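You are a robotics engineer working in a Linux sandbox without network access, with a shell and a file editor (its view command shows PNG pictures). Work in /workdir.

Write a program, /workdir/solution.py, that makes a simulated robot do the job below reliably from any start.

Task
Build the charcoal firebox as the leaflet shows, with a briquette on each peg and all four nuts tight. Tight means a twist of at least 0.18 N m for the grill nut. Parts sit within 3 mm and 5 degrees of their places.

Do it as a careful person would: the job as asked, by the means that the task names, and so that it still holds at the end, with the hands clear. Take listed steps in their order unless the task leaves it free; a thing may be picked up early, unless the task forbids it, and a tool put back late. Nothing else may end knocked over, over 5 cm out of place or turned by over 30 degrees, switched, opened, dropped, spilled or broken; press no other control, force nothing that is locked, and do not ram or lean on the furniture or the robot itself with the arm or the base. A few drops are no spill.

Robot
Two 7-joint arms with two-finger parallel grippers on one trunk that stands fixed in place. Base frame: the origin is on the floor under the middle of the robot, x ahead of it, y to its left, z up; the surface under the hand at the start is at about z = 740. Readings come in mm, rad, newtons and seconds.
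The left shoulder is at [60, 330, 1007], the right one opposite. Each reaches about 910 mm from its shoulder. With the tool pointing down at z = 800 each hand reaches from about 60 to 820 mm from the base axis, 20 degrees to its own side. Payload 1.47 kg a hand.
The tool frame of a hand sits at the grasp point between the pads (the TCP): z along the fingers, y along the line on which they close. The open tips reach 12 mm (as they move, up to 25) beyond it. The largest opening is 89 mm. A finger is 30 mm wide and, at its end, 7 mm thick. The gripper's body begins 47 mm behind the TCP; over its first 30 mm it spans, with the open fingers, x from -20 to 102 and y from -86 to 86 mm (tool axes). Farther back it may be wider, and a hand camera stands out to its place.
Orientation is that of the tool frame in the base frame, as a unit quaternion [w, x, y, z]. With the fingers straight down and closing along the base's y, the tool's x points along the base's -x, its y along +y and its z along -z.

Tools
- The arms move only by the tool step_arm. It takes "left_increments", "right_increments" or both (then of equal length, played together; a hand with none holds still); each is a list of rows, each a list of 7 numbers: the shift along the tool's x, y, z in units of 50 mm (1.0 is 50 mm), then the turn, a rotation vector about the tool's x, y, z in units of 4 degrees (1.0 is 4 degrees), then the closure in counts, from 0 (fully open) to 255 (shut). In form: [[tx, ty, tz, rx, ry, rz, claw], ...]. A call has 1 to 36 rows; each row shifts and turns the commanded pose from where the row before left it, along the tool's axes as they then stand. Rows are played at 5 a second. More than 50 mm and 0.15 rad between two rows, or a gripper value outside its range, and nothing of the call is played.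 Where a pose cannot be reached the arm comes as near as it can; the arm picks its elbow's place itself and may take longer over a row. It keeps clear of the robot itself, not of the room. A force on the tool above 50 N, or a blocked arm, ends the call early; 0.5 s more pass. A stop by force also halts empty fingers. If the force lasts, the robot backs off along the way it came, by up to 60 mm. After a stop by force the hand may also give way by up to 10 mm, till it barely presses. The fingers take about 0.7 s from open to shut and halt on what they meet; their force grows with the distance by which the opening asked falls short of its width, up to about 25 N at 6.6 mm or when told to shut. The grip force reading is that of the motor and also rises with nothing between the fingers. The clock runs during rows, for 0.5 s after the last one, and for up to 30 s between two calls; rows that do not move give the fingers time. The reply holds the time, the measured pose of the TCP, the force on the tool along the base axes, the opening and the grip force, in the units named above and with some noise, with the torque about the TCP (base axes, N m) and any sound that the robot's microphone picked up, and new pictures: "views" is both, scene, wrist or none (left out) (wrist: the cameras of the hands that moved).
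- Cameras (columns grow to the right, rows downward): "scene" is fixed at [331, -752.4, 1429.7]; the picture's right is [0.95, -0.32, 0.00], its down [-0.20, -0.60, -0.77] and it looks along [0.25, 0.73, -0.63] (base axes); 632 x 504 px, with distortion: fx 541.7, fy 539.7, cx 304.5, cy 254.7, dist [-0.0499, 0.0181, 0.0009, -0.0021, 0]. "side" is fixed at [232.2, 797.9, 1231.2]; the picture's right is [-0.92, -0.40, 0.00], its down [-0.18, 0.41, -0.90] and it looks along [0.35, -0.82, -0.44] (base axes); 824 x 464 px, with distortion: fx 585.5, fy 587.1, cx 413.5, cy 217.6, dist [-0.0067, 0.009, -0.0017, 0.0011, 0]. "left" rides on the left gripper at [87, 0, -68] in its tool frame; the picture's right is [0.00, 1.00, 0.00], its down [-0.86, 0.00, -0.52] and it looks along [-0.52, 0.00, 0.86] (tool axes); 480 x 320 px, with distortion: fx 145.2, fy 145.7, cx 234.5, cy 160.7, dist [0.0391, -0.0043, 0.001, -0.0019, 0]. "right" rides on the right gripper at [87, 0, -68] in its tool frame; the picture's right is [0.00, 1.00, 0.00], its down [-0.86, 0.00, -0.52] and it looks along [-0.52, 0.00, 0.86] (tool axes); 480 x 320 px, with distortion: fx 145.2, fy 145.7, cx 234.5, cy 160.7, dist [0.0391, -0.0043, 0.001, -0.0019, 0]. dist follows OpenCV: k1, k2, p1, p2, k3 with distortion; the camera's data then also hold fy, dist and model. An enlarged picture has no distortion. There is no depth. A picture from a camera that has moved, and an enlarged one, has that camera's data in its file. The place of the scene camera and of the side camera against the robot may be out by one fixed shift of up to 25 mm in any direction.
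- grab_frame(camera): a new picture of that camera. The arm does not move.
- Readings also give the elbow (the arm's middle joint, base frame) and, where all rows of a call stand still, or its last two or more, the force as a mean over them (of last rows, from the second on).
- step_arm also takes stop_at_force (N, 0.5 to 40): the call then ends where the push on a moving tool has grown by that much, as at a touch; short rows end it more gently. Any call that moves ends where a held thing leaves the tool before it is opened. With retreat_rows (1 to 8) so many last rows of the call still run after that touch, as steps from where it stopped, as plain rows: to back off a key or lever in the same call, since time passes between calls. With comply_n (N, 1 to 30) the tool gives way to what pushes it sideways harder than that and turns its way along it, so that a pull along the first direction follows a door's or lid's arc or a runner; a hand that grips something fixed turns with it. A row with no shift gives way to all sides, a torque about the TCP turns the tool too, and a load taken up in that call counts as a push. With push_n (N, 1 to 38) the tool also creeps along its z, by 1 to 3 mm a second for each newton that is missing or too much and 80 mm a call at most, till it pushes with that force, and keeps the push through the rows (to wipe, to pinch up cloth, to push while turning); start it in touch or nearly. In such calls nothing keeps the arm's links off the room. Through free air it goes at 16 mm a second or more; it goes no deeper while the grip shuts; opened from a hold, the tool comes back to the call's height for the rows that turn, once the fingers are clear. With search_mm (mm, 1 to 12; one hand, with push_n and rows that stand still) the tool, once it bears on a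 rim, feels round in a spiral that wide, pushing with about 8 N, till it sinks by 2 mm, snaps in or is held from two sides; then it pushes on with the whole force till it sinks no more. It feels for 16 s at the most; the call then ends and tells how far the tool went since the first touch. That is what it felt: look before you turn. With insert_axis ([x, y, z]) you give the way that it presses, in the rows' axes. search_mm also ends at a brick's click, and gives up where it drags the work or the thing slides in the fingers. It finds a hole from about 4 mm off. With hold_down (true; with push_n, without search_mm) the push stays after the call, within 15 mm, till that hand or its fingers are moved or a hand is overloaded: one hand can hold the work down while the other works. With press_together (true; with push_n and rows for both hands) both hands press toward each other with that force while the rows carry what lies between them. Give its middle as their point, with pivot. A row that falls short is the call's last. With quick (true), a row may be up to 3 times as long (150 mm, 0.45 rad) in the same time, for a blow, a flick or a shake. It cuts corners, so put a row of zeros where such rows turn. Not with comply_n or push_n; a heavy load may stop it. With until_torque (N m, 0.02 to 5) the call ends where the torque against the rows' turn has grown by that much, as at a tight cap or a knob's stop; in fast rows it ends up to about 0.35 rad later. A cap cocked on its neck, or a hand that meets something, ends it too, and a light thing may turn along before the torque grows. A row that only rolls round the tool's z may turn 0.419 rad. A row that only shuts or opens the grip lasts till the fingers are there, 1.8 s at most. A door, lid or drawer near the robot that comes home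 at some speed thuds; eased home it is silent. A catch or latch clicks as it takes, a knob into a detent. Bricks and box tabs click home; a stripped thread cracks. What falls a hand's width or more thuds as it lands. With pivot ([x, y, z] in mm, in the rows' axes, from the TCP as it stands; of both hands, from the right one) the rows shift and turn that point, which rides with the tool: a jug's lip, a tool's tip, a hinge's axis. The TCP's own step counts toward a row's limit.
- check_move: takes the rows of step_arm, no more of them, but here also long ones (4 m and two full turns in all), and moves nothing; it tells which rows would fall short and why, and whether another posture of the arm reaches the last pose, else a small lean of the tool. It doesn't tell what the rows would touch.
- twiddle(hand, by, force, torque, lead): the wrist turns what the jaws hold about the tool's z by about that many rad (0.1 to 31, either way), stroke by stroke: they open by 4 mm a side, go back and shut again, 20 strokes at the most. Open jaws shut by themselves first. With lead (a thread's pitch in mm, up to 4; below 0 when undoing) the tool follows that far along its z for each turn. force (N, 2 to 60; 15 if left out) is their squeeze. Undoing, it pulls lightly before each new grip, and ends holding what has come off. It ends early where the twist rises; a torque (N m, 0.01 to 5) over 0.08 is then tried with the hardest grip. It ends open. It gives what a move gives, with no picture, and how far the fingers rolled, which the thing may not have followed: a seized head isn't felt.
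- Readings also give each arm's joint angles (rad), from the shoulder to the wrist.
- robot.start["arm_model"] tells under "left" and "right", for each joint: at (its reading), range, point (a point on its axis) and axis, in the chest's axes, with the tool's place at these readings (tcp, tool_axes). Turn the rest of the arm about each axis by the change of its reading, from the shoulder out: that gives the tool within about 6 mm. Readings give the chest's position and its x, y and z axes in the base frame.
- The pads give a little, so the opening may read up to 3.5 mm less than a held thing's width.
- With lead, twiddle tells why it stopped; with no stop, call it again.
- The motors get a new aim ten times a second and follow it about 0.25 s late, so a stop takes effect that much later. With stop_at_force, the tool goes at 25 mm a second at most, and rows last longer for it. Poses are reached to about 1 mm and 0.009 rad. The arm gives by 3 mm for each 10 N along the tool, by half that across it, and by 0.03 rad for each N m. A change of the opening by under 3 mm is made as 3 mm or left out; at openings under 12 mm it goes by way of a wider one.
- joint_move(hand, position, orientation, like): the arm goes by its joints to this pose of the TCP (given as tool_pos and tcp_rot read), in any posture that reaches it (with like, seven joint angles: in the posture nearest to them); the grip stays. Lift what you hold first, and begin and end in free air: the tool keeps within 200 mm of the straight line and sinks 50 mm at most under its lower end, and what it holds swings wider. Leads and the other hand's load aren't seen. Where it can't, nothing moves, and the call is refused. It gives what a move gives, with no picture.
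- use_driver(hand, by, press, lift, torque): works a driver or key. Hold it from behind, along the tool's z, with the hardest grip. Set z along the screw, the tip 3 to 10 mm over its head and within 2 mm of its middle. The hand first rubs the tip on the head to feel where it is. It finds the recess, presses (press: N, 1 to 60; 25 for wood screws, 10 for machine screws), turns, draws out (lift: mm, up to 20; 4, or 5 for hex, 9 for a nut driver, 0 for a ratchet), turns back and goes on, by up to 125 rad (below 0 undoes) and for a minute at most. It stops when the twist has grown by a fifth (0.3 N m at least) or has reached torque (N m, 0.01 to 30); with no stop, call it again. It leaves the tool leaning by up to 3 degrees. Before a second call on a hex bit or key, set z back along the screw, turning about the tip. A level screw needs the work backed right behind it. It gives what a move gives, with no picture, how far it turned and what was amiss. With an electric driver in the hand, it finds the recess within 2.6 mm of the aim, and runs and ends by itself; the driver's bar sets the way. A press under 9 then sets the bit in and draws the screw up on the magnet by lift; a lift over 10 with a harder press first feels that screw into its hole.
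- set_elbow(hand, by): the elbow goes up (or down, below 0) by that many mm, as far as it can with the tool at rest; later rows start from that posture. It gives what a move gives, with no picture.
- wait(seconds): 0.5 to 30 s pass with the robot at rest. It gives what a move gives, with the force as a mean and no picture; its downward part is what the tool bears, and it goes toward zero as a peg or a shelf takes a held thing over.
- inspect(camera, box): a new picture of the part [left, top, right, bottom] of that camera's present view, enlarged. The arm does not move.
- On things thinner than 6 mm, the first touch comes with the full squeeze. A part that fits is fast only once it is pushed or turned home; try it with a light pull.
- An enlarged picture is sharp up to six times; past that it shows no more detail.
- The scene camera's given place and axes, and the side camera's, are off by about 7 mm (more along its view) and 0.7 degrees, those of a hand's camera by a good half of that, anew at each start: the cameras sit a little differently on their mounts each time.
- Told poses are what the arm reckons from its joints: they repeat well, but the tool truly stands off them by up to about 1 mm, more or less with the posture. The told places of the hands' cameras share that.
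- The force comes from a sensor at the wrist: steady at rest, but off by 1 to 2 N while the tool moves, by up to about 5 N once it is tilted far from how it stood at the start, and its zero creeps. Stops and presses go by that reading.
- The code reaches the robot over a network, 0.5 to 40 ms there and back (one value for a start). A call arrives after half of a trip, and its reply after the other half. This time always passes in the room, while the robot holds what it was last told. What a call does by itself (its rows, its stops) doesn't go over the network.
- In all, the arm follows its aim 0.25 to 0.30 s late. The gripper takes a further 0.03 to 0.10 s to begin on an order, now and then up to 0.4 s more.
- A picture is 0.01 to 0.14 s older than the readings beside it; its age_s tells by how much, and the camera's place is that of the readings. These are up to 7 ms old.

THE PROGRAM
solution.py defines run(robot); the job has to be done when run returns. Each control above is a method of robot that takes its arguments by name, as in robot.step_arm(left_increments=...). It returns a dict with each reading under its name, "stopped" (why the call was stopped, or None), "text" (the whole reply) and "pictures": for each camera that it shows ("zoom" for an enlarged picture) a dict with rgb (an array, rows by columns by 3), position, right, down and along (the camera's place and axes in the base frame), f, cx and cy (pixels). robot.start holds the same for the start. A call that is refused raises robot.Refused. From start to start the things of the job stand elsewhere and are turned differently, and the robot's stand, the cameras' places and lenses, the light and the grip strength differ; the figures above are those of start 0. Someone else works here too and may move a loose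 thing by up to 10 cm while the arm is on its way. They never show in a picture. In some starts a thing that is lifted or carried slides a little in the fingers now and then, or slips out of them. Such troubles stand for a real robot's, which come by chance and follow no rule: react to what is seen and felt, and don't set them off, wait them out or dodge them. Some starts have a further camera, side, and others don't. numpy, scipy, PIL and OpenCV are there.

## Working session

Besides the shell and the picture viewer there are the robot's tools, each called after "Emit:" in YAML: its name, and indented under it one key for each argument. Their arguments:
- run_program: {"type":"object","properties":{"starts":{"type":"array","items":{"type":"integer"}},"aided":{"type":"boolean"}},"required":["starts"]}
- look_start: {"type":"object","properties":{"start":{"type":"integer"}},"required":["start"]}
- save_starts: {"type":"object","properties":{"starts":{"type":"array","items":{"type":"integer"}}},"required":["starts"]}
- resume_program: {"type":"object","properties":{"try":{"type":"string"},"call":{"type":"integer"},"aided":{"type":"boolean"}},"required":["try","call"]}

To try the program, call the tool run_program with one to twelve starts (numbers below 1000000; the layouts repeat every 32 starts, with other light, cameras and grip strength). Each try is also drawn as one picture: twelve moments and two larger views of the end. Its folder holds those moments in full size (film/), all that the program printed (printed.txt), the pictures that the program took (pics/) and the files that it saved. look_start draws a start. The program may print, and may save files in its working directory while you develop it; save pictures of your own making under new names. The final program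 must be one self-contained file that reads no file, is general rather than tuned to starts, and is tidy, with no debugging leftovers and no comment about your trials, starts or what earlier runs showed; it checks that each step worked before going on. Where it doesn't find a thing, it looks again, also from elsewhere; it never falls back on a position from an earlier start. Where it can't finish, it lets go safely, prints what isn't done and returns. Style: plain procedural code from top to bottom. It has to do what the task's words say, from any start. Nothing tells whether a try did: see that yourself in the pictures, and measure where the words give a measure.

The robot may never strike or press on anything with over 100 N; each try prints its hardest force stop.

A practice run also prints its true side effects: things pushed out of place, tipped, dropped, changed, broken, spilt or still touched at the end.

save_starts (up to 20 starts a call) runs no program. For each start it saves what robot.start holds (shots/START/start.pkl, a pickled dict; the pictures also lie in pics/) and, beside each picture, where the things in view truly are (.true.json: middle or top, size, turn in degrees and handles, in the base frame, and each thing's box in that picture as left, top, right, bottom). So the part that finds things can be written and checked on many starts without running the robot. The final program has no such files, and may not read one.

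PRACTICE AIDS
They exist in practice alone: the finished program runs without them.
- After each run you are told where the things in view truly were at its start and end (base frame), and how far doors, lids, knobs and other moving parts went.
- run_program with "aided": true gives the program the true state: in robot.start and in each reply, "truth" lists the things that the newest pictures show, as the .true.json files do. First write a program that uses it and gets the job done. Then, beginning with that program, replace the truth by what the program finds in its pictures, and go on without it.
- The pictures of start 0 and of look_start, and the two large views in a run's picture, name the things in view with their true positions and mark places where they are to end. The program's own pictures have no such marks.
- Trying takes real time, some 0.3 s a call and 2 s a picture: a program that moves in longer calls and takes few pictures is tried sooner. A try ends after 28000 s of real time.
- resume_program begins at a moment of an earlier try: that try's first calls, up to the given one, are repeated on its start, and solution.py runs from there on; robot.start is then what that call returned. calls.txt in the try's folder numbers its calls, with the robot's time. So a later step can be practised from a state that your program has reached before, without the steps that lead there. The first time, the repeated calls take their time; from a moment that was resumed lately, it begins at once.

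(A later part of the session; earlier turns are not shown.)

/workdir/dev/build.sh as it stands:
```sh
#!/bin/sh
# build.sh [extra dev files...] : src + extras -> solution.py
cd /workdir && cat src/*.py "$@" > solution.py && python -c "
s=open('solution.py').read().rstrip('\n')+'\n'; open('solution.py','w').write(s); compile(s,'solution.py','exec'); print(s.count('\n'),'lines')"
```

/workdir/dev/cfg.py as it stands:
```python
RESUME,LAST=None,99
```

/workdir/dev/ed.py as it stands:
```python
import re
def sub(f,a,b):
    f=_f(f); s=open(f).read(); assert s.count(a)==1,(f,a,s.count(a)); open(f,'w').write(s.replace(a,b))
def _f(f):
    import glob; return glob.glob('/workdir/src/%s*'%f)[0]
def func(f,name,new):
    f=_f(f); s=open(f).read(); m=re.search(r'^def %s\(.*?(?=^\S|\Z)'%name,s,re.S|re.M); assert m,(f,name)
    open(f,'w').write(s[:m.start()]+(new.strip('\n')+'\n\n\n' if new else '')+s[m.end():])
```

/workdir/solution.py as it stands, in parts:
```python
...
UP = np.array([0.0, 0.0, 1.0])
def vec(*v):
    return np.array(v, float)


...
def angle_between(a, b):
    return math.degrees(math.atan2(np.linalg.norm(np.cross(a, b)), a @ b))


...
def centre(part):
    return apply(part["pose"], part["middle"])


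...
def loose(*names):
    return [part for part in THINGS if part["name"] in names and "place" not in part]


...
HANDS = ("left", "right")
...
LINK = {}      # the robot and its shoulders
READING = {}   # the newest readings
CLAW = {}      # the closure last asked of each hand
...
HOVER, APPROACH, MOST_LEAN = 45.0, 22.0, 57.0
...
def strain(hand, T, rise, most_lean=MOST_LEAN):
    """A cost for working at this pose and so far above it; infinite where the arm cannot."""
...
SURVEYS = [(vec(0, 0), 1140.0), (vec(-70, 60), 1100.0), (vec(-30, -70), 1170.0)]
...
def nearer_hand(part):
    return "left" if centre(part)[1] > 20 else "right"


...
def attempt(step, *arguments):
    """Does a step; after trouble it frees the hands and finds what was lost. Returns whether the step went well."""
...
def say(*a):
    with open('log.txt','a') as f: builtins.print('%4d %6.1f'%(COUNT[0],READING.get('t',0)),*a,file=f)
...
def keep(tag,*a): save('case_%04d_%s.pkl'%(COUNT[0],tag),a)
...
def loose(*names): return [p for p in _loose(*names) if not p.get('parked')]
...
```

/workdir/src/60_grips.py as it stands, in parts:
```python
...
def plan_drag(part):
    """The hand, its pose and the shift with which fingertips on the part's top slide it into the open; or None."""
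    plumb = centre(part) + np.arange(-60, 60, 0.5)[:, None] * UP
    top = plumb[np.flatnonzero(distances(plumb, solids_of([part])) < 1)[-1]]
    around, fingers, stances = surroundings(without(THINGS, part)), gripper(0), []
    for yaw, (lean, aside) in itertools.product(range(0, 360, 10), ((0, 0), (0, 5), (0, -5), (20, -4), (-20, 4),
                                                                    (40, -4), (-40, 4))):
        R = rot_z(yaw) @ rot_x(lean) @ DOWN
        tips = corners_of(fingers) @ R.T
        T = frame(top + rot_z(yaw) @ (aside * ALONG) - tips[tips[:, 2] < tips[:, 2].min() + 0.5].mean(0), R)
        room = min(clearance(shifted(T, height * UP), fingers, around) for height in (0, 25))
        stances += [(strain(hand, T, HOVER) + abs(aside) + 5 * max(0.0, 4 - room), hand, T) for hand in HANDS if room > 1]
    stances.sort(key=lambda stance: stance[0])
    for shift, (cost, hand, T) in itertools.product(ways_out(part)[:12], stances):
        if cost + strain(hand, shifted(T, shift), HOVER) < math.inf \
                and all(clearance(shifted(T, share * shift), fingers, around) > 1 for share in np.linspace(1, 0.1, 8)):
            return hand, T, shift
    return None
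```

```bash
cd /workdir; cat src/40_arms.py src/80_building.py
```

```text
# ---------------------------------------------------------------- arms

HANDS = ("left", "right")
OTHER = {"left": "right", "right": "left"}
DOWN = np.diag([-1.0, 1.0, -1.0])
WRIST_BACK, WRIST_OFFSET, UPPER_ARM, FOREARM, ARM_LENGTH = 247.0, 76.0, 293.0, 351.0, 648.8
FULL_OPENING, EMPTY = 88.8, 0.9
OUT_OF_REACH = "out of reach"

PALM = joined(plate(vec([-39, -160], [39, -160], [25, -47], [-25, -47]), -52, 52, ""),
              prism(rect(-58, -30, -16, 16), -121, -81, ""), prism(polygon(50, 8), -300, -160, ""),
              plate(vec([30, -126], [42, -126], [113, -86], [100, -64], [72, -77]), -16, 16, ""))

LINK = {}      # the robot and its shoulders
READING = {}   # the newest readings
CLAW = {}      # the closure last asked of each hand
HELD = {}      # the part in each hand; its "grip" is its pose in the tool's frame


class Trouble(Exception):
    """A step did not go as it should."""


class Lost(Trouble):
    """A part is not where it was taken to be; raised with what happened and with the part."""


def command(name, **arguments):
    try:
        reply = getattr(LINK["robot"], name)(**arguments)
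    except LINK["robot"].Refused as refusal:
        raise Trouble(f"a call was refused: {refusal}") from None
    READING.update({key: value for key, value in reply.items() if key != "pictures"})
    for hand, part in HELD.items():
        part["pose"] = tool(hand) @ part["grip"]
    return reply


def tool(hand):
    w, x, y, z = READING[hand + "_tcp_rot"]
    return frame(READING[hand + "_tool_pos"], Rotation.from_quat([x, y, z, w]).as_matrix())


def opening(hand):
    return READING[hand + "_gripper_width"]


def joints(hand):
    return READING[hand + "_joint angles"]


def check_load(hand):
    if hand in HELD and opening(hand) < max(HELD[hand]["width"] - 7, EMPTY):
        command("wait", seconds=1.0)
        name = HELD[hand]["name"]
        if opening(hand) < EMPTY:
            raise Lost(f"the {name} slipped out of the fingers", HELD.pop(hand))
        HELD[hand]["width"] = opening(hand)
        raise Trouble(f"the {name} has turned in the fingers")


def downward(yaw):
    """The tool pointing down; at yaw 0 its camera is on the robot's side."""
    return rot_z(yaw) @ DOWN


def tip_reach(width):
    """How far the fingertips stand beyond the TCP at this opening."""
    return math.sqrt(55 ** 2 - (width / 2 - 9) ** 2) - 30


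def gripper(width):
    """The hand at this opening as solids in the tool's frame, the four of the fingers first."""
    half, tip = width / 2, tip_reach(width)
    knuckle = 50 + 0.8 * half
    pad = plate(vec([-16, tip - 38], [16, tip - 38], [16, tip - 2], [14, tip], [-14, tip], [-16, tip - 2]),
                half, half + 7, "")
    link = vec([half, tip - 38], [0.6 * half, -55], [0.6 * half, -82], [knuckle, -82],
               [knuckle, tip - 56 - 0.4 * half], [half + 16, tip - 39])
    return joined(twofold(pad, prism(rect(-9, 9, half + 1, half + 13), tip - 45, tip - 10, "")),
                  twofold(placed(plate(link, -15, 15, ""), frame(R=rot_z(90)))), PALM)[1]


def screen(width):
    """What of the hand may hide things in a picture, with a little to spare."""
    return [(planes - (0, 0, 0, 0.6), vertices) for planes, vertices in gripper(width)[:-1]]


def wrist(hand, T):
    return T[:3, 3] - WRIST_BACK * T[:3, 2] - LINK[hand]


def spare_reach(hand, T):
    """How much farther the arm could stretch at this pose."""
    w = wrist(hand, T)
    along = w @ T[:3, 2]
    return ARM_LENGTH - math.hypot(along, math.sqrt(max(w @ w - along ** 2, 0)) - WRIST_OFFSET)


def within_reach(hand, T, spare=4.0):
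    """The pose, drawn toward the shoulder as far as the arm needs."""
    for _ in range(4):
        short = spare - spare_reach(hand, T)
        if short > 0:
            T = shifted(T, -short * unit(wrist(hand, T) * [1, 1, 0]))
    return T


def lean_and_roll(hand, T):
    """The tool's lean from the vertical, and the last joint's angle counted from its stop."""
    lean = swing(-UP, T[:3, 2])
    yaw = heading((turn(-lean) @ T[:3, :3] @ DOWN)[:, 0])
    return lean, (yaw - heading(wrist(hand, T))) % 360


def wrist_bend(hand, T):
    """About how far the wrist is bent inward at this pose, with the elbow up; near 0 it tends to flip over."""
    x, y, z = wrist(hand, T)
    level, span = math.hypot(x, y), min(max(math.hypot(x, y, z), 100), 640)
    forearm = math.atan2(z, level) - math.acos((span ** 2 + FOREARM ** 2 - UPPER_ARM ** 2) / (2 * span * FOREARM))
    return 63 + math.degrees(forearm - math.atan2(x * T[0, 2] + y * T[1, 2], -level * T[2, 2]))


def can_reach(hand, T, spare=6.0):
    return spare_reach(hand, T) >= spare and 25 < lean_and_roll(hand, T)[1] < 335


def line(hand, A, B, step=45.0):
    """Poses along a straight line, turning the way that keeps the last joint off its stop."""
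    (lean_a, roll_a), (lean_b, roll_b) = lean_and_roll(hand, A), lean_and_roll(hand, B)
    if gap(tool(hand), A)[1] < 5:
        joint = 180 + math.degrees(joints(hand)[6]) * (1 if hand == "left" else -1)
        roll_a = joint + wrap(roll_a - joint)
    yaw_a, yaw_b = roll_a + heading(wrist(hand, A)), roll_b + heading(wrist(hand, B))
    if gap(A, B)[1] < 15:
        yaw_b = yaw_a + wrap(yaw_b - yaw_a)
    angle = math.hypot(yaw_b - yaw_a, math.degrees(np.linalg.norm(lean_b - lean_a)))
    count = max(1, math.ceil(gap(A, B)[0] / step), math.ceil(angle / 7.8))
    return [within_reach(hand, frame(A[:3, 3] + s * (B[:3, 3] - A[:3, 3]),
                                     turn(lean_a + s * (lean_b - lean_a))
                                     @ downward(yaw_a + s * (yaw_b - yaw_a))), 2.0)
            for s in np.arange(1, count + 1) / count]


def rows_along(start, poses, claw):
    rows = []
    for T in poses:
        distance, angle = gap(start, T)
        parts = max(1, math.ceil(distance / 49), math.ceil(angle / 8.5))
        shift, twist = (T[:3, 3] - start[:3, 3]) / parts, rotvec(start[:3, :3].T @ T[:3, :3]) / parts
        for k in range(parts):
            R = start[:3, :3] @ turn(k * twist)
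            rows.append([*map(float, R.T @ shift / 50), *map(float, np.degrees(twist) / 4), claw])
        start = T
    return rows


def still(hand, count=1):
    return [[0.0] * 6 + [CLAW[hand]] for _ in range(count)]


def play(paths, **options):
    """Takes one hand or both through lists of poses; returns why that was stopped, or None."""
    rows = {hand: rows_along(tool(hand), poses, CLAW[hand]) for hand, poses in paths.items()}
    length = max(len(r) for r in rows.values())
    rows = {hand: r + still(hand, length - len(r)) for hand, r in rows.items()}
    for first in range(0, length, 36):
        reply = command("step_arm", **{h + "_increments": r[first:first + 36] for h, r in rows.items()},
                        **options)
        for hand in HANDS:
            check_load(hand)
        if reply["stopped"] or OUT_OF_REACH in reply["text"]:
            return reply["stopped"] or OUT_OF_REACH
    return None


# ---------------------------------------------------------------- putting parts in

# How far above its seat each part first meets what guides it, and what that is.
ENTRY = {"ash pan": 4, "grate": 7, "briquette": 26, "post": 14, "side panel": 90, "front panel": 90, "slide": 42,
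         "grill": 16, "nut": 11.6 - THREAD}
GUIDES = {"grate": "ash pan", "briquette": "grate", "side panel": "post", "front panel": "post",
          "slide": "front panel", "grill": "post", "nut": "post"}
PLATES = ("side panel", "front panel", "slide")
PITCH, TIGHT = 1.0, 0.2
ASIDE = [frame((x, y, 0)) for x, y in ((0, 0), (1.2, 0), (-1.2, 0), (0, 1.2), (0, -1.2))]
ASIDE_OF_PLATES = [frame((0, y, 0), rot_z(a)) for y, a in
                   ((0, 0), (0.6, 0), (-0.6, 0), (0, 0.9), (0, -0.9), (1.2, 0), (-1.2, 0), (1.9, 0), (-1.9, 0))]


def find_firebox_again(hand):
    """Looks from above for the firebox, first around its old place and then all over the table."""
    park(OTHER[hand])
    spot = centre(hearth())[:2]
    pictures = [p for aside in ((-110, 30), (10, -30)) for p in look_down({hand: spot + aside})]
    keep("firebox", pictures)
    if not find_firebox(pictures) and not any(find_firebox(survey(*manner)) for manner in SURVEYS):
        raise Trouble("the hearth is not to be found")


def find_base_again(hand, base):
    """Lifts the held part away and looks from above for what it is to go into."""
    back_off(hand, HOVER)
    if base is hearth():
        find_firebox_again(OTHER[hand])
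    else:
        park(hand)
        rack = named("rack")[0]
        find_again_with_load(rack, look_down({"left": centre(rack)[:2] - (60, 0)}))


def guides_of(name, place):
    reach = {"nut": 10, "side panel": 70, "front panel": 70}.get(name, 100)
    return [part for part in built()
            if part["name"] == GUIDES.get(name) and np.linalg.norm((part["place"] - place)[:2, 3]) < reach]


def guided(pose, guides):
    """The pose, shifted and turned as far as its guides stand off their places."""
    if not guides:
        return pose
    due, found = [], []
    for part in guides:
        top = part["corners"][part["corners"][:, 2] > part["corners"][:, 2].max() - 45]
        due.append(apply(nearest_alike(part, hearth()["pose"] @ part["place"]), top)[:, :2] @ (1, 1j))
        found.append(apply(part["pose"], top)[:, :2] @ (1, 1j))
    due, found = np.concatenate(due), np.concatenate(found)
    R = rot_z(np.angle(np.vdot(due - due.mean(), found - found.mean()), deg=True))
    return frame(vec(found.mean().real, found.mean().imag, 0) - R @ vec(due.mean().real, due.mean().imag, 0), R) @ pose


def watch(hand, seat, rise):
    """Sets the other hand's camera where it sees this hand's part go in, from its own side."""
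    other, part = OTHER[hand], HELD[hand]
    side, T = 1 if other == "left" else -1, seat @ inverse(part["grip"])
    azimuth = side * np.clip(120 + wrap(side * heading(T[:3, 1]) - 120, 180), 75, 140)
    target = apply(seat, part["middle"])
    target[2] = apply(seat, part["corners"])[:, 2].min() + rise - 8
    working = [hand_as_thing(shifted(T, height * UP), part["width"], 10.0) for height in (0, rise, rise + 80)]
    pose = viewpoint(other, target, direction(azimuth, 55), 330, avoid=working, seen_through=built() + [part])
    travel({other: parking(other) if pose is None else pose}, exactly=False)


def locate(base, parts, pictures, hand, least=0.36):
    """Measures the base, these parts on it and what the hand holds, all against each other.

    Returns whether the pictures show the base near where it was.
    """
    held, astray = [HELD[hand]] if hand in HELD else [], trust(hand, pictures)
    before = base["pose"] = frame(base["pose"][:3, 3], rot_z(heading(base["pose"][:, 0])))
    whole = firebox() if base is hearth() else dict(base, members=[base])
    turned = [before @ frame(R=rot_z(a)) for a in (-1.5, 0, 1.5)]
    poses = best_poses(whole, turned, grid(0.8, 6, 6, 0), pictures, 0.8, keep=2, most=300)
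    if refine(whole, doubt((1.5, 1.5, 0.5), (0.1, 0.1, 0.5)), poses, pictures, astray) < least:
        say("base lost", whole["support"]); show("lost", pictures, [whole])
        return False
    base["pose"], seen = whole["pose"], whole["support"]
    follow_hearth()
    for picture in pictures:
        picture.update(told=shifted(picture["told"], picture["shift"]), shift=np.zeros(3))
    near = np.minimum(astray, 0.3)
    for part in parts:
        refine(part, doubt((1, 1, 0.5), 1), best_poses(part, [part["pose"]], grid(0.7, 4, 4, 0), pictures, 0.7),
               pictures, near)
    for part in held:
        refine(part, in_fingers(hand), swayed(hand, pictures, 4, 1, grid(0.7, 3, 1, 3), 0.7), pictures, near)
    whole = firebox(parts) if base is hearth() else whole
    fit([whole] + parts + held, [doubt((0.7, 0.7, 0.4), (0.1, 0.1, 0.3))] + [doubt((1, 1, 0.5), 1)] * len(parts)
        + [in_fingers(hand)] * len(held), pictures, (2, 1.5, 1, 1), astray)
    base["pose"] = whole["pose"]
    for part in parts:
        part["sits"] = inverse(base["pose"]) @ part["pose"]
    follow_hearth()
    for part in held:
        part["grip"] = inverse(tool(hand)) @ part["pose"]
    say("build", np.round(gap(before, base["pose"]), 2), round(seen, 2), [round(support(p, pictures), 2) for p in parts + held], np.round(pictures[-1]["shift"], 1), [np.round((p["sits"] - p["place"])[:3, 3], 1) for p in parts if "place" in p])
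    show("build", pictures, [whole] + parts + held)
    return True


def check_room(hand, seat):
    """Makes sure that the hand, as it now holds the part, can bring it to this seat."""
    part = HELD[hand]
    T = seat @ inverse(part["grip"])
    room = clearance(T, gripper(part["width"]), surroundings(without(THINGS, part)))
    say("room", round(room, 1), round(spare_reach(hand, T)))
    if not can_reach(hand, T, 0.0) or room < -0.5:
        raise Trouble(f"the {part['name']} sits badly in the fingers")


def line_up(hand, goal):
    """Holds the part over its place and measures both by the cameras of both hands.

    Returns the poses in which the part enters its guides and in which it is seated.
    """
    part, base, rise = HELD[hand], goal["base"], goal["rise"]
    guides = guides_of(part["name"], goal["place"]) if base is hearth() else []
    stand_off = frame((0, -8 if part["name"] == "slide" else 0, 0))
    for least in (0.42, 0.37, 0.32):
        seat = base["pose"] @ goal["place"]
        check_room(hand, seat)
        make_room(hand, seat[:3, 3])
        come_down(hand, shifted(seat, rise * UP) @ stand_off @ inverse(part["grip"]))
        watch(hand, seat, rise)
        mouth = apply(seat, part["middle"])
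        mouth[2] = corners(part)[:, 2].min() - APPROACH
        pictures = [photo_of(h, np.r_[corners(part), mouth + grid(45, 45, 45, 0)]) for h in (hand, OTHER[hand])]
        if not check_grip(hand, pictures):
            raise Trouble(f"the {part['name']} has turned in the fingers")
        if locate(base, guides, pictures, hand, least if base is hearth() else 0.3):
            seat = base["pose"] @ goal["place"]
            check_room(hand, seat)
            hover = shifted(seat, rise * UP) @ stand_off
            if max(gap(part["pose"], hover)) > 2.5:
                feel(hand, hover @ inverse(part["grip"]), 5.0, 7)
            entry = shifted(guided(seat, guides), (rise - APPROACH) * UP)
            return entry, guided(seat, guides) if part["name"] in ("slide", "grill", "nut") else seat
        find_base_again(hand, base)
    raise Trouble(f"the {base['name']} is not to be seen under the {part['name']}")


def lower(hand, entry, seat):
    """Lowers the held part, trying a little to each side where it meets a rim; returns whether it is seated."""
    part = HELD[hand]
    height = apply(entry, part["corners"])[:, 2]
    leading = apply(part["grip"], part["corners"][height < height.min() + 3])
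    depth = entry[2, 3] - seat[2, 3]
    for aside in ASIDE_OF_PLATES if part["name"] in PLATES else ASIDE:
        above = shifted(entry @ aside, 3 * UP)
        if not adjust(hand, above @ inverse(part["grip"]), leading) and part["pose"][2, 3] > above[2, 3] + 3:
            return False
        lined_up = inverse(above) @ tool(hand)
        met = feel(hand, shifted(above, -(3 + min(7, depth + 2)) * UP) @ lined_up, 1.2, 5)
        say("peck", aside[:2, 3], round(heading(aside[:, 0]), 1), round(part["pose"][2, 3] - entry[2, 3], 1))
        if part["pose"][2, 3] < entry[2, 3] - min(2.5, depth / 2):
            break
        back_off(hand, above[2, 3] - part["pose"][2, 3])
    else:
        return False
    if not met and depth > 12:
        met = feel(hand, shifted(seat, 4 * UP) @ lined_up, 4.0, 6)
    if not met and depth > 5:
        feel(hand, shifted(seat, -2 * UP) @ lined_up, 1.0, 6)
    say("short", round(part["pose"][2, 3] - seat[2, 3], 1))
    return part["pose"][2, 3] < seat[2, 3] + 2


def check_seat(hand, part, base, place, pictures):
    """Measures a part that lies near its place; on the hearth it counts as built in only if it sits right."""
    if not locate(base, [part], pictures, hand) or not is_there(part, pictures):
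        return False
    right_way_up(part, pictures)
    distance, angle = misfit(part, base["pose"] @ place)
    say("seat", part["name"], round(support(part, pictures), 2), round(distance, 1), round(angle, 1))
    if distance > 2.7 or angle > (10 if part["name"] == "nut" else 4.5):
        return False
    if base is hearth():
        part.update(place=place, sits=inverse(base["pose"]) @ part["pose"])
    return True


def put_in(hand, goal):
    """Lowers the held part into its place, lets go, and looks how it sits."""
    part = HELD[hand]
    for tries in range(3):
        if tries == 2:
            find_base_again(hand, goal["base"])
        entry, seat = line_up(hand, goal)
        if lower(hand, entry, seat):
            let_go(hand)
            part["pose"] = seat
            pictures = [photo_of(h, corners(part), 30) for h in (hand, OTHER[hand])]
            check_seat(hand, part, goal["base"], goal["place"], pictures)
            return
        feel(hand, shifted(tool(hand), max(8.0, entry[2, 3] + 10 - part["pose"][2, 3]) * UP), 4.0, 15)
    raise Trouble(f"the {part['name']} would not go in")


def set_down(hand, goal):
    part = HELD[hand]
    make_room(hand, goal["pose"][:3, 3])
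    come_down(hand, shifted(goal["pose"], goal["rise"] * UP) @ inverse(part["grip"]))
    if not glance(hand):
        raise Trouble(f"the {part['name']} has turned in the fingers")
    T = goal["pose"] @ inverse(part["grip"])
    if adjust(hand, shifted(T, 15 * UP), within=1.5) and not feel(hand, shifted(T, 6 * UP), 4.0, 5):
        feel(hand, shifted(T, -1.5 * UP), 1.0, 3)
    let_go(hand)


def deliver(hand, goal):
    if goal["base"] is AIR:
        put_back(hand)
    elif goal["base"] is TABLE_TOP:
        set_down(hand, goal)
    else:
        put_in(hand, goal)


def put_back(hand):
    """Frees the hand of a part that it cannot put in as it holds it."""
    part = HELD[hand]
    glance(hand)
    grip, around = inverse(part["grip"]), surroundings(without(THINGS, part))
    as_held = options_at(part, TABLE_TOP, resting(part["name"], part["pose"][:3, :3], free_spot(part), TABLE), 30, 200)
    seats = [option for name, place in STEPS[len(built()):][:1] if name == part["name"]
             for option in options_at(part, hearth(), place, ENTRY[name] + APPROACH, 60)]
    options = ways_back(part) + (seats if part["name"] in RESCUES else as_held)
    goal = roomiest(ranked(hand, grip, options), grip, part["width"], [3.0], around)[1]
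    if goal is None and part["name"] in RESCUES:
        hand, goal = OTHER[hand], hand_over(hand, options)
    deliver(hand, goal or as_held[0])


def lay_down(hand):
    """Lowers the part, as it is held, on a bare spot nearby till something bears it, and lets go."""
    part = HELD[hand]
    aside = (free_spot(part, near=centre(part)[:2]) - centre(part)) * (1, 1, 0)
    play({hand: route(hand, shifted(tool(hand), aside)) or [tool(hand)]})
    feel(hand, shifted(tool(hand), (TABLE - corners(part)[:, 2].min()) * UP), 4.0, 4)
    let_go(hand)


def screw_down(hand):
    """Turns the nut between the open fingers till it is tight; returns whether the twist was reached."""
    for lead in (PITCH, PITCH, PITCH, 0.0):
        reply = command("twiddle", hand=hand, by=14.0, lead=lead, torque=TIGHT, force=60.0 if lead == 0 else 15.0)
        say("twiddle", reply["stopped"], reply["text"].split("chest axes")[1].split("\n", 1)[1].replace("\n", " / "))
        if "torque" in (reply["stopped"] or ""):
            reply = command("twiddle", hand=hand, by=1.2, torque=1.3 * TIGHT, force=60.0)
            say("twiddle", reply["stopped"], reply["text"].split("chest axes")[1].split("\n", 1)[1].replace("\n", " / "))
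            return True
    return False


def side_views(hand, part):
    """Pictures of a part on the hearth from two sides."""
    toward_arm = heading(LINK[hand] - centre(part))
    slant = 50 if part["name"] == "nut" else 35
    return views_of(hand, part, [direction(toward_arm + a, slant) for a in (-45, 45)], 180 + 1.5 * part["radius"])


def tighten(nut):
    """Screws down a nut that is set on its stud, and looks whether it went all the way."""
    home = shifted(nut["place"], -THREAD * UP)
    way = grips(25.5, ACROSS, (0, 0, 9), (0,), (5.5,))[0]
    upright = options_at(nut, hearth(), shifted(home, (nut["sits"] - home)[:3, 3]), HOVER)
    choices = [(cost + np.linalg.norm(tool(hand)[:3, 3] - centre(nut)) / 20, hand, option["pose"])
               for hand in HANDS for cost, option in ranked(hand, way["holding"], upright)]
    if not choices:
        raise Trouble("no hand gets at the nut")
    _, hand, nut["pose"] = min(choices, key=lambda choice: choice[0])
    park(OTHER[hand])
    set_opening(hand, 36)
    reach_for(hand, nut, way)
    twisted = screw_down(hand)
    back_off(hand, HOVER)
    pictures = side_views(hand, nut)
    poses = best_poses(nut, [hearth()["pose"] @ home], grid(0.8, 3, 3, 8), pictures, 0.8)
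    refine(nut, doubt(1.0, 0.2), poses, pictures)
    nut["sits"] = inverse(hearth()["pose"]) @ nut["pose"]
    locate(hearth(), [nut], pictures, hand)
    say("nut", twisted, round(nut["support"], 2), np.round((nut["sits"] - home)[:3, 3], 1))
    if not twisted or abs(nut["sits"][2, 3] - home[2, 3]) > 2.7:
        raise Trouble("a nut is not tight yet")
    nut["tight"] = True
```

```bash
cd /workdir; python - <<'E'
import sys; sys.path.insert(0,'dev')
from ed import *
sub('60','''        stances += [(strain(hand, T, HOVER) + abs(aside) + 5 * max(0.0, 4 - room), hand, T) for hand in HANDS if room > 1]
''','''        if room > 1:
            stances += [(strain(hand, T, HOVER) + abs(aside) + 5 * max(0.0, 4 - room), hand, T) for hand in HANDS]
''')
E
cat > dev/t23.py <<'E'

import os,re
def run(robot):
    chest = vec(*robot.start["chest position"])
    LINK.update(robot=robot, left=chest + (60, 330, 0), right=chest + (60, -330, 0), lenses=robot.start["pictures"])
    READING.update(robot.start); CLAW.update(left=0.0, right=0.0)
    out=[]
    try:
        attempt(take_stock,*SURVEYS[0])
        for name in ('nut','nut','briquette'):
            parts=sorted(loose(name),key=lambda p:centre(p)[0])
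            part=next(p for p in parts if not p.get('done')); part['done']=True
            hand=nearer_hand(part)
            attempt(examine,hand,part,None)
            c0=centre(part); R0=part['pose'][:3,:3].copy()
            ok=attempt(drag_clear,part); c1=centre(part)
            ok2=attempt(examine,hand,part,None)
            say('RESULT',name,ok,ok2,'tilt',round(angle_between(R0[:,2],UP)),'planned',np.round(c1-c0),'found',np.round(centre(part)-c0),'tilt',round(angle_between(part['pose'][:3,2],UP)))
    except Exception:
        say(traceback.format_exc()); keep('crash')
    builtins.print(''.join(l for l in open('log.txt') if 'RESULT' in l))
def print(*a):
    say('PRINT',*a)
    if sys.exc_info()[0] and not issubclass(sys.exc_info()[0],Trouble): say(traceback.format_exc())
E
cat dev/go.sh; EXTRA=dev/t23.py dev/go.sh 99; tail -5 solution.py
```

```text
#!/bin/sh
# go.sh LAST [run call] : build a logged test that stops once LAST parts are in; with run+call it resumes there
cd /workdir; f=None
if [ -n "$2" ]; then d=$(ls -d runs/$2*); f=$(printf "'%s/state_%04d.pkl'" /workdir/$d $3); fi
echo "RESUME,LAST=$f,$1" > dev/cfg.py; dev/build.sh dev/dbg.py dev/cfg.py $EXTRA
2560 lines
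        say(traceback.format_exc()); keep('crash')
    builtins.print(''.join(l for l in open('log.txt') if 'RESULT' in l))
def print(*a):
    say('PRINT',*a)
    if sys.exc_info()[0] and not issubclass(sys.exc_info()[0],Trouble): say(traceback.format_exc())
```

Emit:
run_program:
  starts: [121,124,128]

```text
start 121: the program ran to its end; ended at 175 s after 87 calls; force stops 0; side effects: none; picture: runs/051_start121/film.png
truly, at the start (base frame, mm): cast iron hearth middle [615.0, 48.0, 755.0], turned -176.0 degrees; corner post middle [580.0, 205.0, 810.0], turned -90.0 degrees; corner post middle [642.0, 205.0, 810.0], turned -90.0 degrees; corner post middle [704.0, 205.0, 810.0], turned -90.0 degrees; corner post middle [766.0, 205.0, 810.0], turned -90.0 degrees; side panel middle [671.0, 355.0, 792.0], turned -90.0 degrees; side panel middle [719.0, 355.0, 792.0], turned -90.0 degrees; side panel middle [767.0, 355.0, 792.0], turned -90.0 degrees; front panel middle [621.0, 355.0, 792.0], turned -90.0 degrees; draft slide middle [465.0, 406.0, 747.0], turned -151.0 degrees; ash pan middle [507.0, -103.0, 756.0], turned -89.0 degrees; fire grate middle [495.0, -271.0, 766.0], turned 180.0 degrees; hex briquette middle [728.0, -260.0, 768.0], turned -23.0 degrees; hex briquette middle [589.0, -273.0, 768.0], turned 23.0 degrees; hex briquette middle [798.0, -370.0, 760.0], turned 94.0 degrees; hex briquette middle [666.0, -305.0, 768.0], turned 12.0 degrees
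truly, at the end (base frame, mm): cast iron hearth middle [615.0, 48.0, 755.0], turned -176.0 degrees; corner post middle [580.0, 205.0, 810.0], turned -90.0 degrees; corner post middle [642.0, 205.0, 810.0], turned -90.0 degrees; corner post middle [704.0, 205.0, 810.0], turned -90.0 degrees; corner post middle [766.0, 205.0, 810.0], turned -90.0 degrees; side panel middle [671.0, 355.0, 792.0], turned -90.0 degrees; side panel middle [719.0, 355.0, 792.0], turned -90.0 degrees; side panel middle [767.0, 355.0, 792.0], turned -90.0 degrees; front panel middle [621.0, 355.0, 792.0], turned -90.0 degrees; draft slide middle [465.0, 406.0, 747.0], turned -151.0 degrees; ash pan middle [507.0, -103.0, 756.0], turned -89.0 degrees; fire grate middle [495.0, -271.0, 766.0], turned 180.0 degrees; hex briquette middle [728.0, -260.0, 768.0], turned -23.0 degrees; hex briquette middle [587.0, -309.0, 764.0], turned 2.0 degrees; hex briquette middle [798.0, -370.0, 760.0], turned 94.0 degrees; hex briquette middle [666.0, -305.0, 768.0], turned 12.0 degrees
  55  117.7 RESULT nut True True tilt 2 planned [45.  0.  0.] found [45.  1. -0.] tilt 0
  72  148.8 RESULT nut True True tilt 0 planned [-15.  42.   0.] found [-16.  42.  -0.] tilt 1
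  87  175.2 RESULT briquette True True tilt 0 planned [  8. -44.   0.] found [ -2. -36.  -4.] tilt 90

start 124: the program ran to its end; ended at 165 s after 93 calls; force stops 0; side effects: none; picture: runs/051_start124/film.png
truly, at the start (base frame, mm): cast iron hearth middle [696.0, -2.0, 755.0], turned -88.0 degrees; corner post middle [630.0, 155.0, 810.0], turned -90.0 degrees; corner post middle [692.0, 155.0, 810.0], turned -90.0 degrees; corner post middle [754.0, 155.0, 810.0], turned -90.0 degrees; corner post middle [816.0, 155.0, 810.0], turned -90.0 degrees; side panel middle [722.0, 305.0, 792.0], turned -90.0 degrees; side panel middle [770.0, 305.0, 792.0], turned -90.0 degrees; side panel middle [817.0, 305.0, 792.0], turned -90.0 degrees; front panel middle [671.0, 305.0, 792.0], turned -90.0 degrees; draft slide middle [641.0, 456.0, 744.0], turned -25.0 degrees; ash pan middle [587.0, -155.0, 756.0], turned -90.0 degrees; fire grate middle [529.0, -280.0, 763.0], turned 119.0 degrees; hex briquette middle [652.0, -367.0, 768.0], turned 82.0 degrees; hex briquette middle [868.0, -305.0, 756.0], turned -63.0 degrees; hex briquette middle [772.0, -363.0, 768.0], turned 143.0 degrees; hex briquette middle [747.0, -427.0, 760.0], turned -53.0 degrees
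truly, at the end (base frame, mm): cast iron hearth middle [696.0, -2.0, 755.0], turned -88.0 degrees; corner post middle [630.0, 155.0, 810.0], turned -90.0 degrees; corner post middle [692.0, 155.0, 810.0], turned -90.0 degrees; corner post middle [754.0, 155.0, 810.0], turned -90.0 degrees; corner post middle [816.0, 155.0, 810.0], turned -90.0 degrees; side panel middle [722.0, 305.0, 792.0], turned -90.0 degrees; side panel middle [770.0, 305.0, 792.0], turned -90.0 degrees; side panel middle [817.0, 305.0, 792.0], turned -90.0 degrees; front panel middle [671.0, 305.0, 792.0], turned -90.0 degrees; draft slide middle [641.0, 456.0, 744.0], turned -25.0 degrees; ash pan middle [587.0, -155.0, 756.0], turned -90.0 degrees; fire grate middle [529.0, -280.0, 763.0], turned 119.0 degrees; hex briquette middle [652.0, -364.0, 768.0], turned 71.0 degrees; hex briquette middle [868.0, -305.0, 756.0], turned -63.0 degrees; hex briquette middle [772.0, -363.0, 768.0], turned 143.0 degrees; hex briquette middle [747.0, -427.0, 760.0], turned -53.0 degrees
  54   99.6 RESULT nut True False tilt 0 planned [0. 0. 0.] found [0. 0. 0.] tilt 0
  71  127.6 RESULT nut True True tilt 2 planned [45.  0.  0.] found [43. -1.  0.] tilt 2
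  93  165.0 RESULT briquette True False tilt 0 planned [45.  0.  0.] found [45.  0.  0.] tilt 0

start 128: the program ran to its end; ended at 173 s after 93 calls; force stops 0; side effects: none; picture: runs/051_start128/film.png
truly, at the start (base frame, mm): cast iron hearth middle [638.0, 14.0, 755.0], turned 178.0 degrees; corner post middle [580.0, 155.0, 810.0], turned -90.0 degrees; corner post middle [642.0, 155.0, 810.0], turned -90.0 degrees; corner post middle [704.0, 155.0, 810.0], turned -90.0 degrees; corner post middle [766.0, 155.0, 810.0], turned -90.0 degrees; side panel middle [672.0, 305.0, 792.0], turned -90.0 degrees; side panel middle [720.0, 305.0, 792.0], turned -90.0 degrees; side panel middle [767.0, 305.0, 792.0], turned -90.0 degrees; front panel middle [621.0, 305.0, 792.0], turned -90.0 degrees; draft slide middle [417.0, 290.0, 744.0], turned 28.0 degrees; ash pan middle [501.0, -136.0, 756.0], turned -84.0 degrees; fire grate middle [539.0, -289.0, 766.0], turned -94.0 degrees; hex briquette middle [483.0, -385.0, 768.0], turned 53.0 degrees; hex briquette middle [590.0, -388.0, 768.0], turned -94.0 degrees; hex briquette middle [735.0, -402.0, 768.0], turned 142.0 degrees; hex briquette middle [629.0, -326.0, 768.0], turned 108.0 degrees
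truly, at the end (base frame, mm): cast iron hearth middle [638.0, 14.0, 755.0], turned 178.0 degrees; corner post middle [580.0, 155.0, 810.0], turned -90.0 degrees; corner post middle [642.0, 155.0, 810.0], turned -90.0 degrees; corner post middle [704.0, 155.0, 810.0], turned -90.0 degrees; corner post middle [766.0, 155.0, 810.0], turned -90.0 degrees; side panel middle [672.0, 305.0, 792.0], turned -90.0 degrees; side panel middle [720.0, 305.0, 792.0], turned -90.0 degrees; side panel middle [768.0, 305.0, 792.0], turned -90.0 degrees; front panel middle [621.0, 305.0, 792.0], turned -90.0 degrees; draft slide middle [417.0, 290.0, 744.0], turned 28.0 degrees; ash pan middle [501.0, -136.0, 756.0], turned -84.0 degrees; fire grate middle [539.0, -289.0, 766.0], turned -94.0 degrees; hex briquette middle [471.0, -383.0, 766.0], turned 60.0 degrees; hex briquette middle [590.0, -388.0, 768.0], turned -94.0 degrees; hex briquette middle [735.0, -402.0, 768.0], turned 142.0 degrees; hex briquette middle [629.0, -326.0, 768.0], turned 108.0 degrees
  46   93.5 RESULT nut True True tilt 2 planned [45.  0.  0.] found [43.  0.  0.] tilt 0
  69  134.5 RESULT nut True False tilt 0 planned [39. 22.  0.] found [39. 22.  0.] tilt 0
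  93  172.6 RESULT briquette True False tilt 0 planned [-45.   0.   0.] found [-45.   0.   0.] tilt 0
```

```bash
cd /workdir; cat dev/lg.sh; N=45 W=200 dev/lg.sh 051_start124 30 72; echo; N=40 W=200 dev/lg.sh 051_start128 46 75
```

```text
#!/bin/sh
# lg.sh RUN_START [from] [to] [exclude]  (RUN_START like 030_start97 or 030*97)
grep -v "adjust\|feel .* None\|refine\|STATE\|THINGS${4:+\\|$4}" /workdir/runs/$1*/log.txt | awk -v a=${2:-0} -v b=${3:-99999} '!($1+0>0) || ($1>=a && $1<=b)' | sed 's/stopped in row.*tool got/STOP/; s/array//g; s/np.float64//g; s/  */ /g' | cut -c1-${W:-190} | head -${N:-60}
 30 62.7 TEXT left hand out of reach, approached as far as the arm can: row 1
 30 62.7 elbow left [-0.339, -0.609, -0.232, 2.45, -0.138, 1.286, -0.487]
 34 66.9 way up 0 66.33 27.9 0.64 0.39
 34 66.9 there nut 0.61 0.48
 34 66.9 refit nut [0.63, 0.62, 0.62, 0.64, 0.62] [-0.4 -1.1 -0.1] [494.1 467.6 739.9] tilt 0.0 yaw -3.8
 34 66.9 drag left [494.1 467.6 779.2] tilt 0.0 yaw -160.0 [45. 0. 0.]
 37 72.8 reposture left [-0.124, -0.646, -0.396, 2.442, -0.241, 1.314, -0.384]
 46 87.1 way up 72 -51.31 -62.27 0.06 0.06
 46 87.1 there nut 0.06 0.48
 46 87.1 refit nut [0.02, 0.02, 0.02, 0.01, 0.03, 0.03, 0.04, 0.05, 0.06, 0.04, 0.04, 0.03, 0.03] [-5.4 13.8 10. ] [482.5 479. 754.7] tilt 72.0 yaw 111.0
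 46 87.1 PRINT Looking again, as the nut is not where it was.
 48 95.3 reposture left [-0.122, -0.642, -0.396, 2.436, -0.243, 1.318, -0.382]
 54 99.6 look around nut [494.11 467.64 746.92]
 54 99.6 find nut 0.72 0.91 [424.5 511.4 739.9] tilt 1.6 yaw 1.8
 54 99.6 RESULT nut True False tilt 0 planned [0. 0. 0.] found [0. 0. 0.] tilt 0
 58 104.7 way up 2 65.01 27.22 0.63 0.39
 58 104.7 there nut 0.63 0.48
 58 104.7 refit nut [0.63, 0.61, 0.63, 0.62, 0.63] [-0.2 -1.1 -0.4] [424.6 510.3 739.5] tilt 2.2 yaw 0.1
 58 104.7 drag left [424.3 510.1 778.8] tilt 0.0 yaw -150.0 [45. 0. 0.]
 61 110.1 reposture left [-0.11, -0.644, -0.407, 2.435, -0.246, 1.321, -0.38]
 65 118.5 feel left STOP [0.2 0.2 3.6] [ 0.5 -0.2 0.2]
 66 122.2 dragged [45.5 -0.2 -0.5] [-1.2 -0.4 4.1]
 71 127.6 way up 2 59.79 21.23 0.6 0.37
 71 127.6 there nut 0.61 0.48
 71 127.6 refit nut [0.6, 0.61, 0.61, 0.61, 0.61] [-1.9 -1.1 0. ] [467.7 509.1 739.5] tilt 2.2 yaw 1.0
 71 127.6 RESULT nut True True tilt 2 planned [45. 0. 0.] found [43. -1. 0.] tilt 2
 72 130.1 TEXT right hand out of reach, approached as far as the arm can: row 1
 72 130.1 elbow right [1.162, 0.583, -0.438, 1.541, -0.475, 0.923, 2.822]

 46 93.5 way up 0 52.67 13.07 0.57 0.34
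 46 93.5 there nut 0.57 0.48
 46 93.5 refit nut [0.57, 0.56, 0.57, 0.56, 0.57] [-1.5 0.2 0.3] [490.4 30.7 740.3] tilt 0.3 yaw 0.4
 46 93.5 RESULT nut True True tilt 2 planned [45. 0. 0.] found [43. 0. 0.] tilt 0
 50 99.2 way up 0 48.99 12.08 0.55 0.34
 50 99.2 there nut 0.56 0.48
 50 99.2 refit nut [0.55, 0.54, 0.55, 0.54, 0.56] [-0.1 0.5 0.4] [500.2 385.3 748.1] tilt 0.3 yaw 3.8
 50 99.2 drag left [500.2 385.3 787.4] tilt 0.0 yaw -170.0 [39. 22. 0.]
 55 112.0 feel left STOP [-0.3 -0.8 3.2] [0. 0.2 0.1]
 56 115.7 dragged [38.2 22. -7.4] [-0.1 0.2 0. ]
 61 121.2 way up 65 4.67 5.87 0.32 0.32
 61 121.2 there nut 0.32 0.48
 61 121.2 refit nut [0.13, 0.13, 0.14, 0.14, 0.24, 0.3, 0.21, 0.32, 0.19, 0.26, 0.21, 0.23, 0.22] [ 8.1 -0. 0.4] [547.3 414.1 752.5] tilt 65.1 yaw 0.6
 61 121.2 PRINT Looking again, as the nut is not where it was.
 63 130.3 reposture left [-0.124, -0.644, -0.393, 2.44, -0.243, 1.316, -0.382]
 69 134.5 look around nut [539.17 407.79 755.11]
 69 134.5 board rack 0.59 [0.3 0. ]
 69 134.5 find nut 0.67 0.96 [499.9 385.1 747.8] tilt 0.0 yaw 0.5
 69 134.5 RESULT nut True False tilt 0 planned [39. 22. 0.] found [39. 22. 0.] tilt 0
 70 138.2 TEXT right hand out of reach, approached as far as the arm can: row 1
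 70 138.2 elbow right [-0.487, -0.586, -0.112, 2.445, -0.063, 1.281, -0.56]
 74 142.2 there briquette 0.64 0.42
 74 142.2 refit briquette [0.64, 0.53, 0.64, 0.53, 0.63] [-0.1 -0.4 -1.6] [ 484.3 -384.5 746.3] tilt 0.1 yaw -6.5
 74 142.2 drag right [ 484.3 -384.5 811.5] tilt 0.0 yaw 170.0 [-45. 0. 0.]
```

```bash
cd /workdir; awk '$1>=34 && $1<=47' runs/051_start124/log.txt | grep -v "STATE\|THINGS\|refine" | cut -c1-220; echo; awk '$1>=50 && $1<=58' runs/051_start128/log.txt | grep -v "STATE\|THINGS\|refine" | cut -c1-220; sed -n 33,48p runs/051_start124/calls.txt | cut -c1-200; ls runs/051_start124 | head -40
```

```text
  34   66.9 way up 0 66.33 27.9 0.64 0.39
  34   66.9 there nut 0.61 0.48
  34   66.9 refit nut [0.63, 0.62, 0.62, 0.64, 0.62] [-0.4 -1.1 -0.1] [494.1 467.6 739.9] tilt 0.0 yaw -3.8
  34   66.9 drag left [494.1 467.6 779.2] tilt 0.0 yaw -160.0 [45.  0.  0.]
  37   72.8 reposture left [-0.124, -0.646, -0.396, 2.442, -0.241, 1.314, -0.384]
  39   76.3 feel left None [ 0.1 -0.1 -0.3] [0.2 0.1 0.2]
  39   76.3 adjust [-0.09  0.14 -9.73] 0.14 [-0.13  0.09 -0.04]
  40   77.2 feel left None [ 0.3 -0.  -0.4] [0.4 0.  0.2]
  40   77.2 adjust [-0.29  0.04  0.37] 0.29 [-0.11 -0.02 -0.04]
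  41   81.6 feel left None [ 0.5 -0.1  0.3] [ 0.3 -0.2  0.4]
  46   87.1 way up 72 -51.31 -62.27 0.06 0.06
  46   87.1 there nut 0.06 0.48
  46   87.1 refit nut [0.02, 0.02, 0.02, 0.01, 0.03, 0.03, 0.04, 0.05, 0.06, 0.04, 0.04, 0.03, 0.03] [-5.4 13.8 10. ] [482.5 479.  754.7] tilt 72.0 yaw 111.0
  46   87.1 PRINT Looking again, as the nut is not where it was.

  50   99.2 way up 0 48.99 12.08 0.55 0.34
  50   99.2 there nut 0.56 0.48
  50   99.2 refit nut [0.55, 0.54, 0.55, 0.54, 0.56] [-0.1  0.5  0.4] [500.2 385.3 748.1] tilt 0.3 yaw 3.8
  50   99.2 drag left [500.2 385.3 787.4] tilt 0.0 yaw -170.0 [39. 22.  0.]
  53  106.7 feel left None [ 0.4 -0.4  0.4] [-0.1  0.2  0.1]
  53  106.7 adjust [ -0.4    0.39 -10.43] 0.4 [ 0.01 -0.11  0.13]
  54  107.8 feel left None [-0.3 -0.1 -0.3] [ 0.2  0.2 -0.1]
  54  107.8 adjust [0.3  0.09 0.27] 0.3 [ 0.01 -0.11  0.02]
  55  112.0 feel left stopped in row 18 (left hand): the force on the tool changed by as much as was asked; the commanded pose now lies on the row's line, as far along as the tool got [-0.3 -0.8  3.2] [0.  0.2 0.1]
  56  115.7 dragged [38.2 22.  -7.4] [-0.1  0.2  0. ]
33 66.9 s step_arm
34 66.9 s inspect
35 70.2 s step_arm
36 72.0 s step_arm
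37 72.8 s joint_move
38 74.7 s step_arm
39 76.3 s step_arm
40 77.2 s step_arm
41 81.6 s step_arm
42 82.8 s step_arm
43 84.9 s step_arm
44 84.9 s inspect
45 87.1 s step_arm
46 87.2 s inspect
47 94.3 s step_arm
48 95.3 s joint_move
calls.txt
case_0013_calibrate.pkl
case_0013_find_table.pkl
case_0034_refit.pkl
case_0046_refit.pkl
case_0054_around.pkl
case_0058_refit.pkl
case_0071_refit.pkl
case_0076_refit.pkl
case_0087_refit.pkl
case_0093_around.pkl
film
film.png
log.txt
pics
printed.txt
solution.py
state_0029.pkl
v0034_refit.jpg
v0046_refit.jpg
v0058_refit.jpg
v0071_refit.jpg
v0076_refit.jpg
v0087_refit.jpg
```

```bash
cd /workdir; EXTRA=dev/t22.py dev/go.sh 99; tail -2 solution.py
```

```text
2588 lines
    if sys.exc_info()[0] and not issubclass(sys.exc_info()[0],Trouble): say(traceback.format_exc())
PLAN=[('nut',380),('slide',680)]
```

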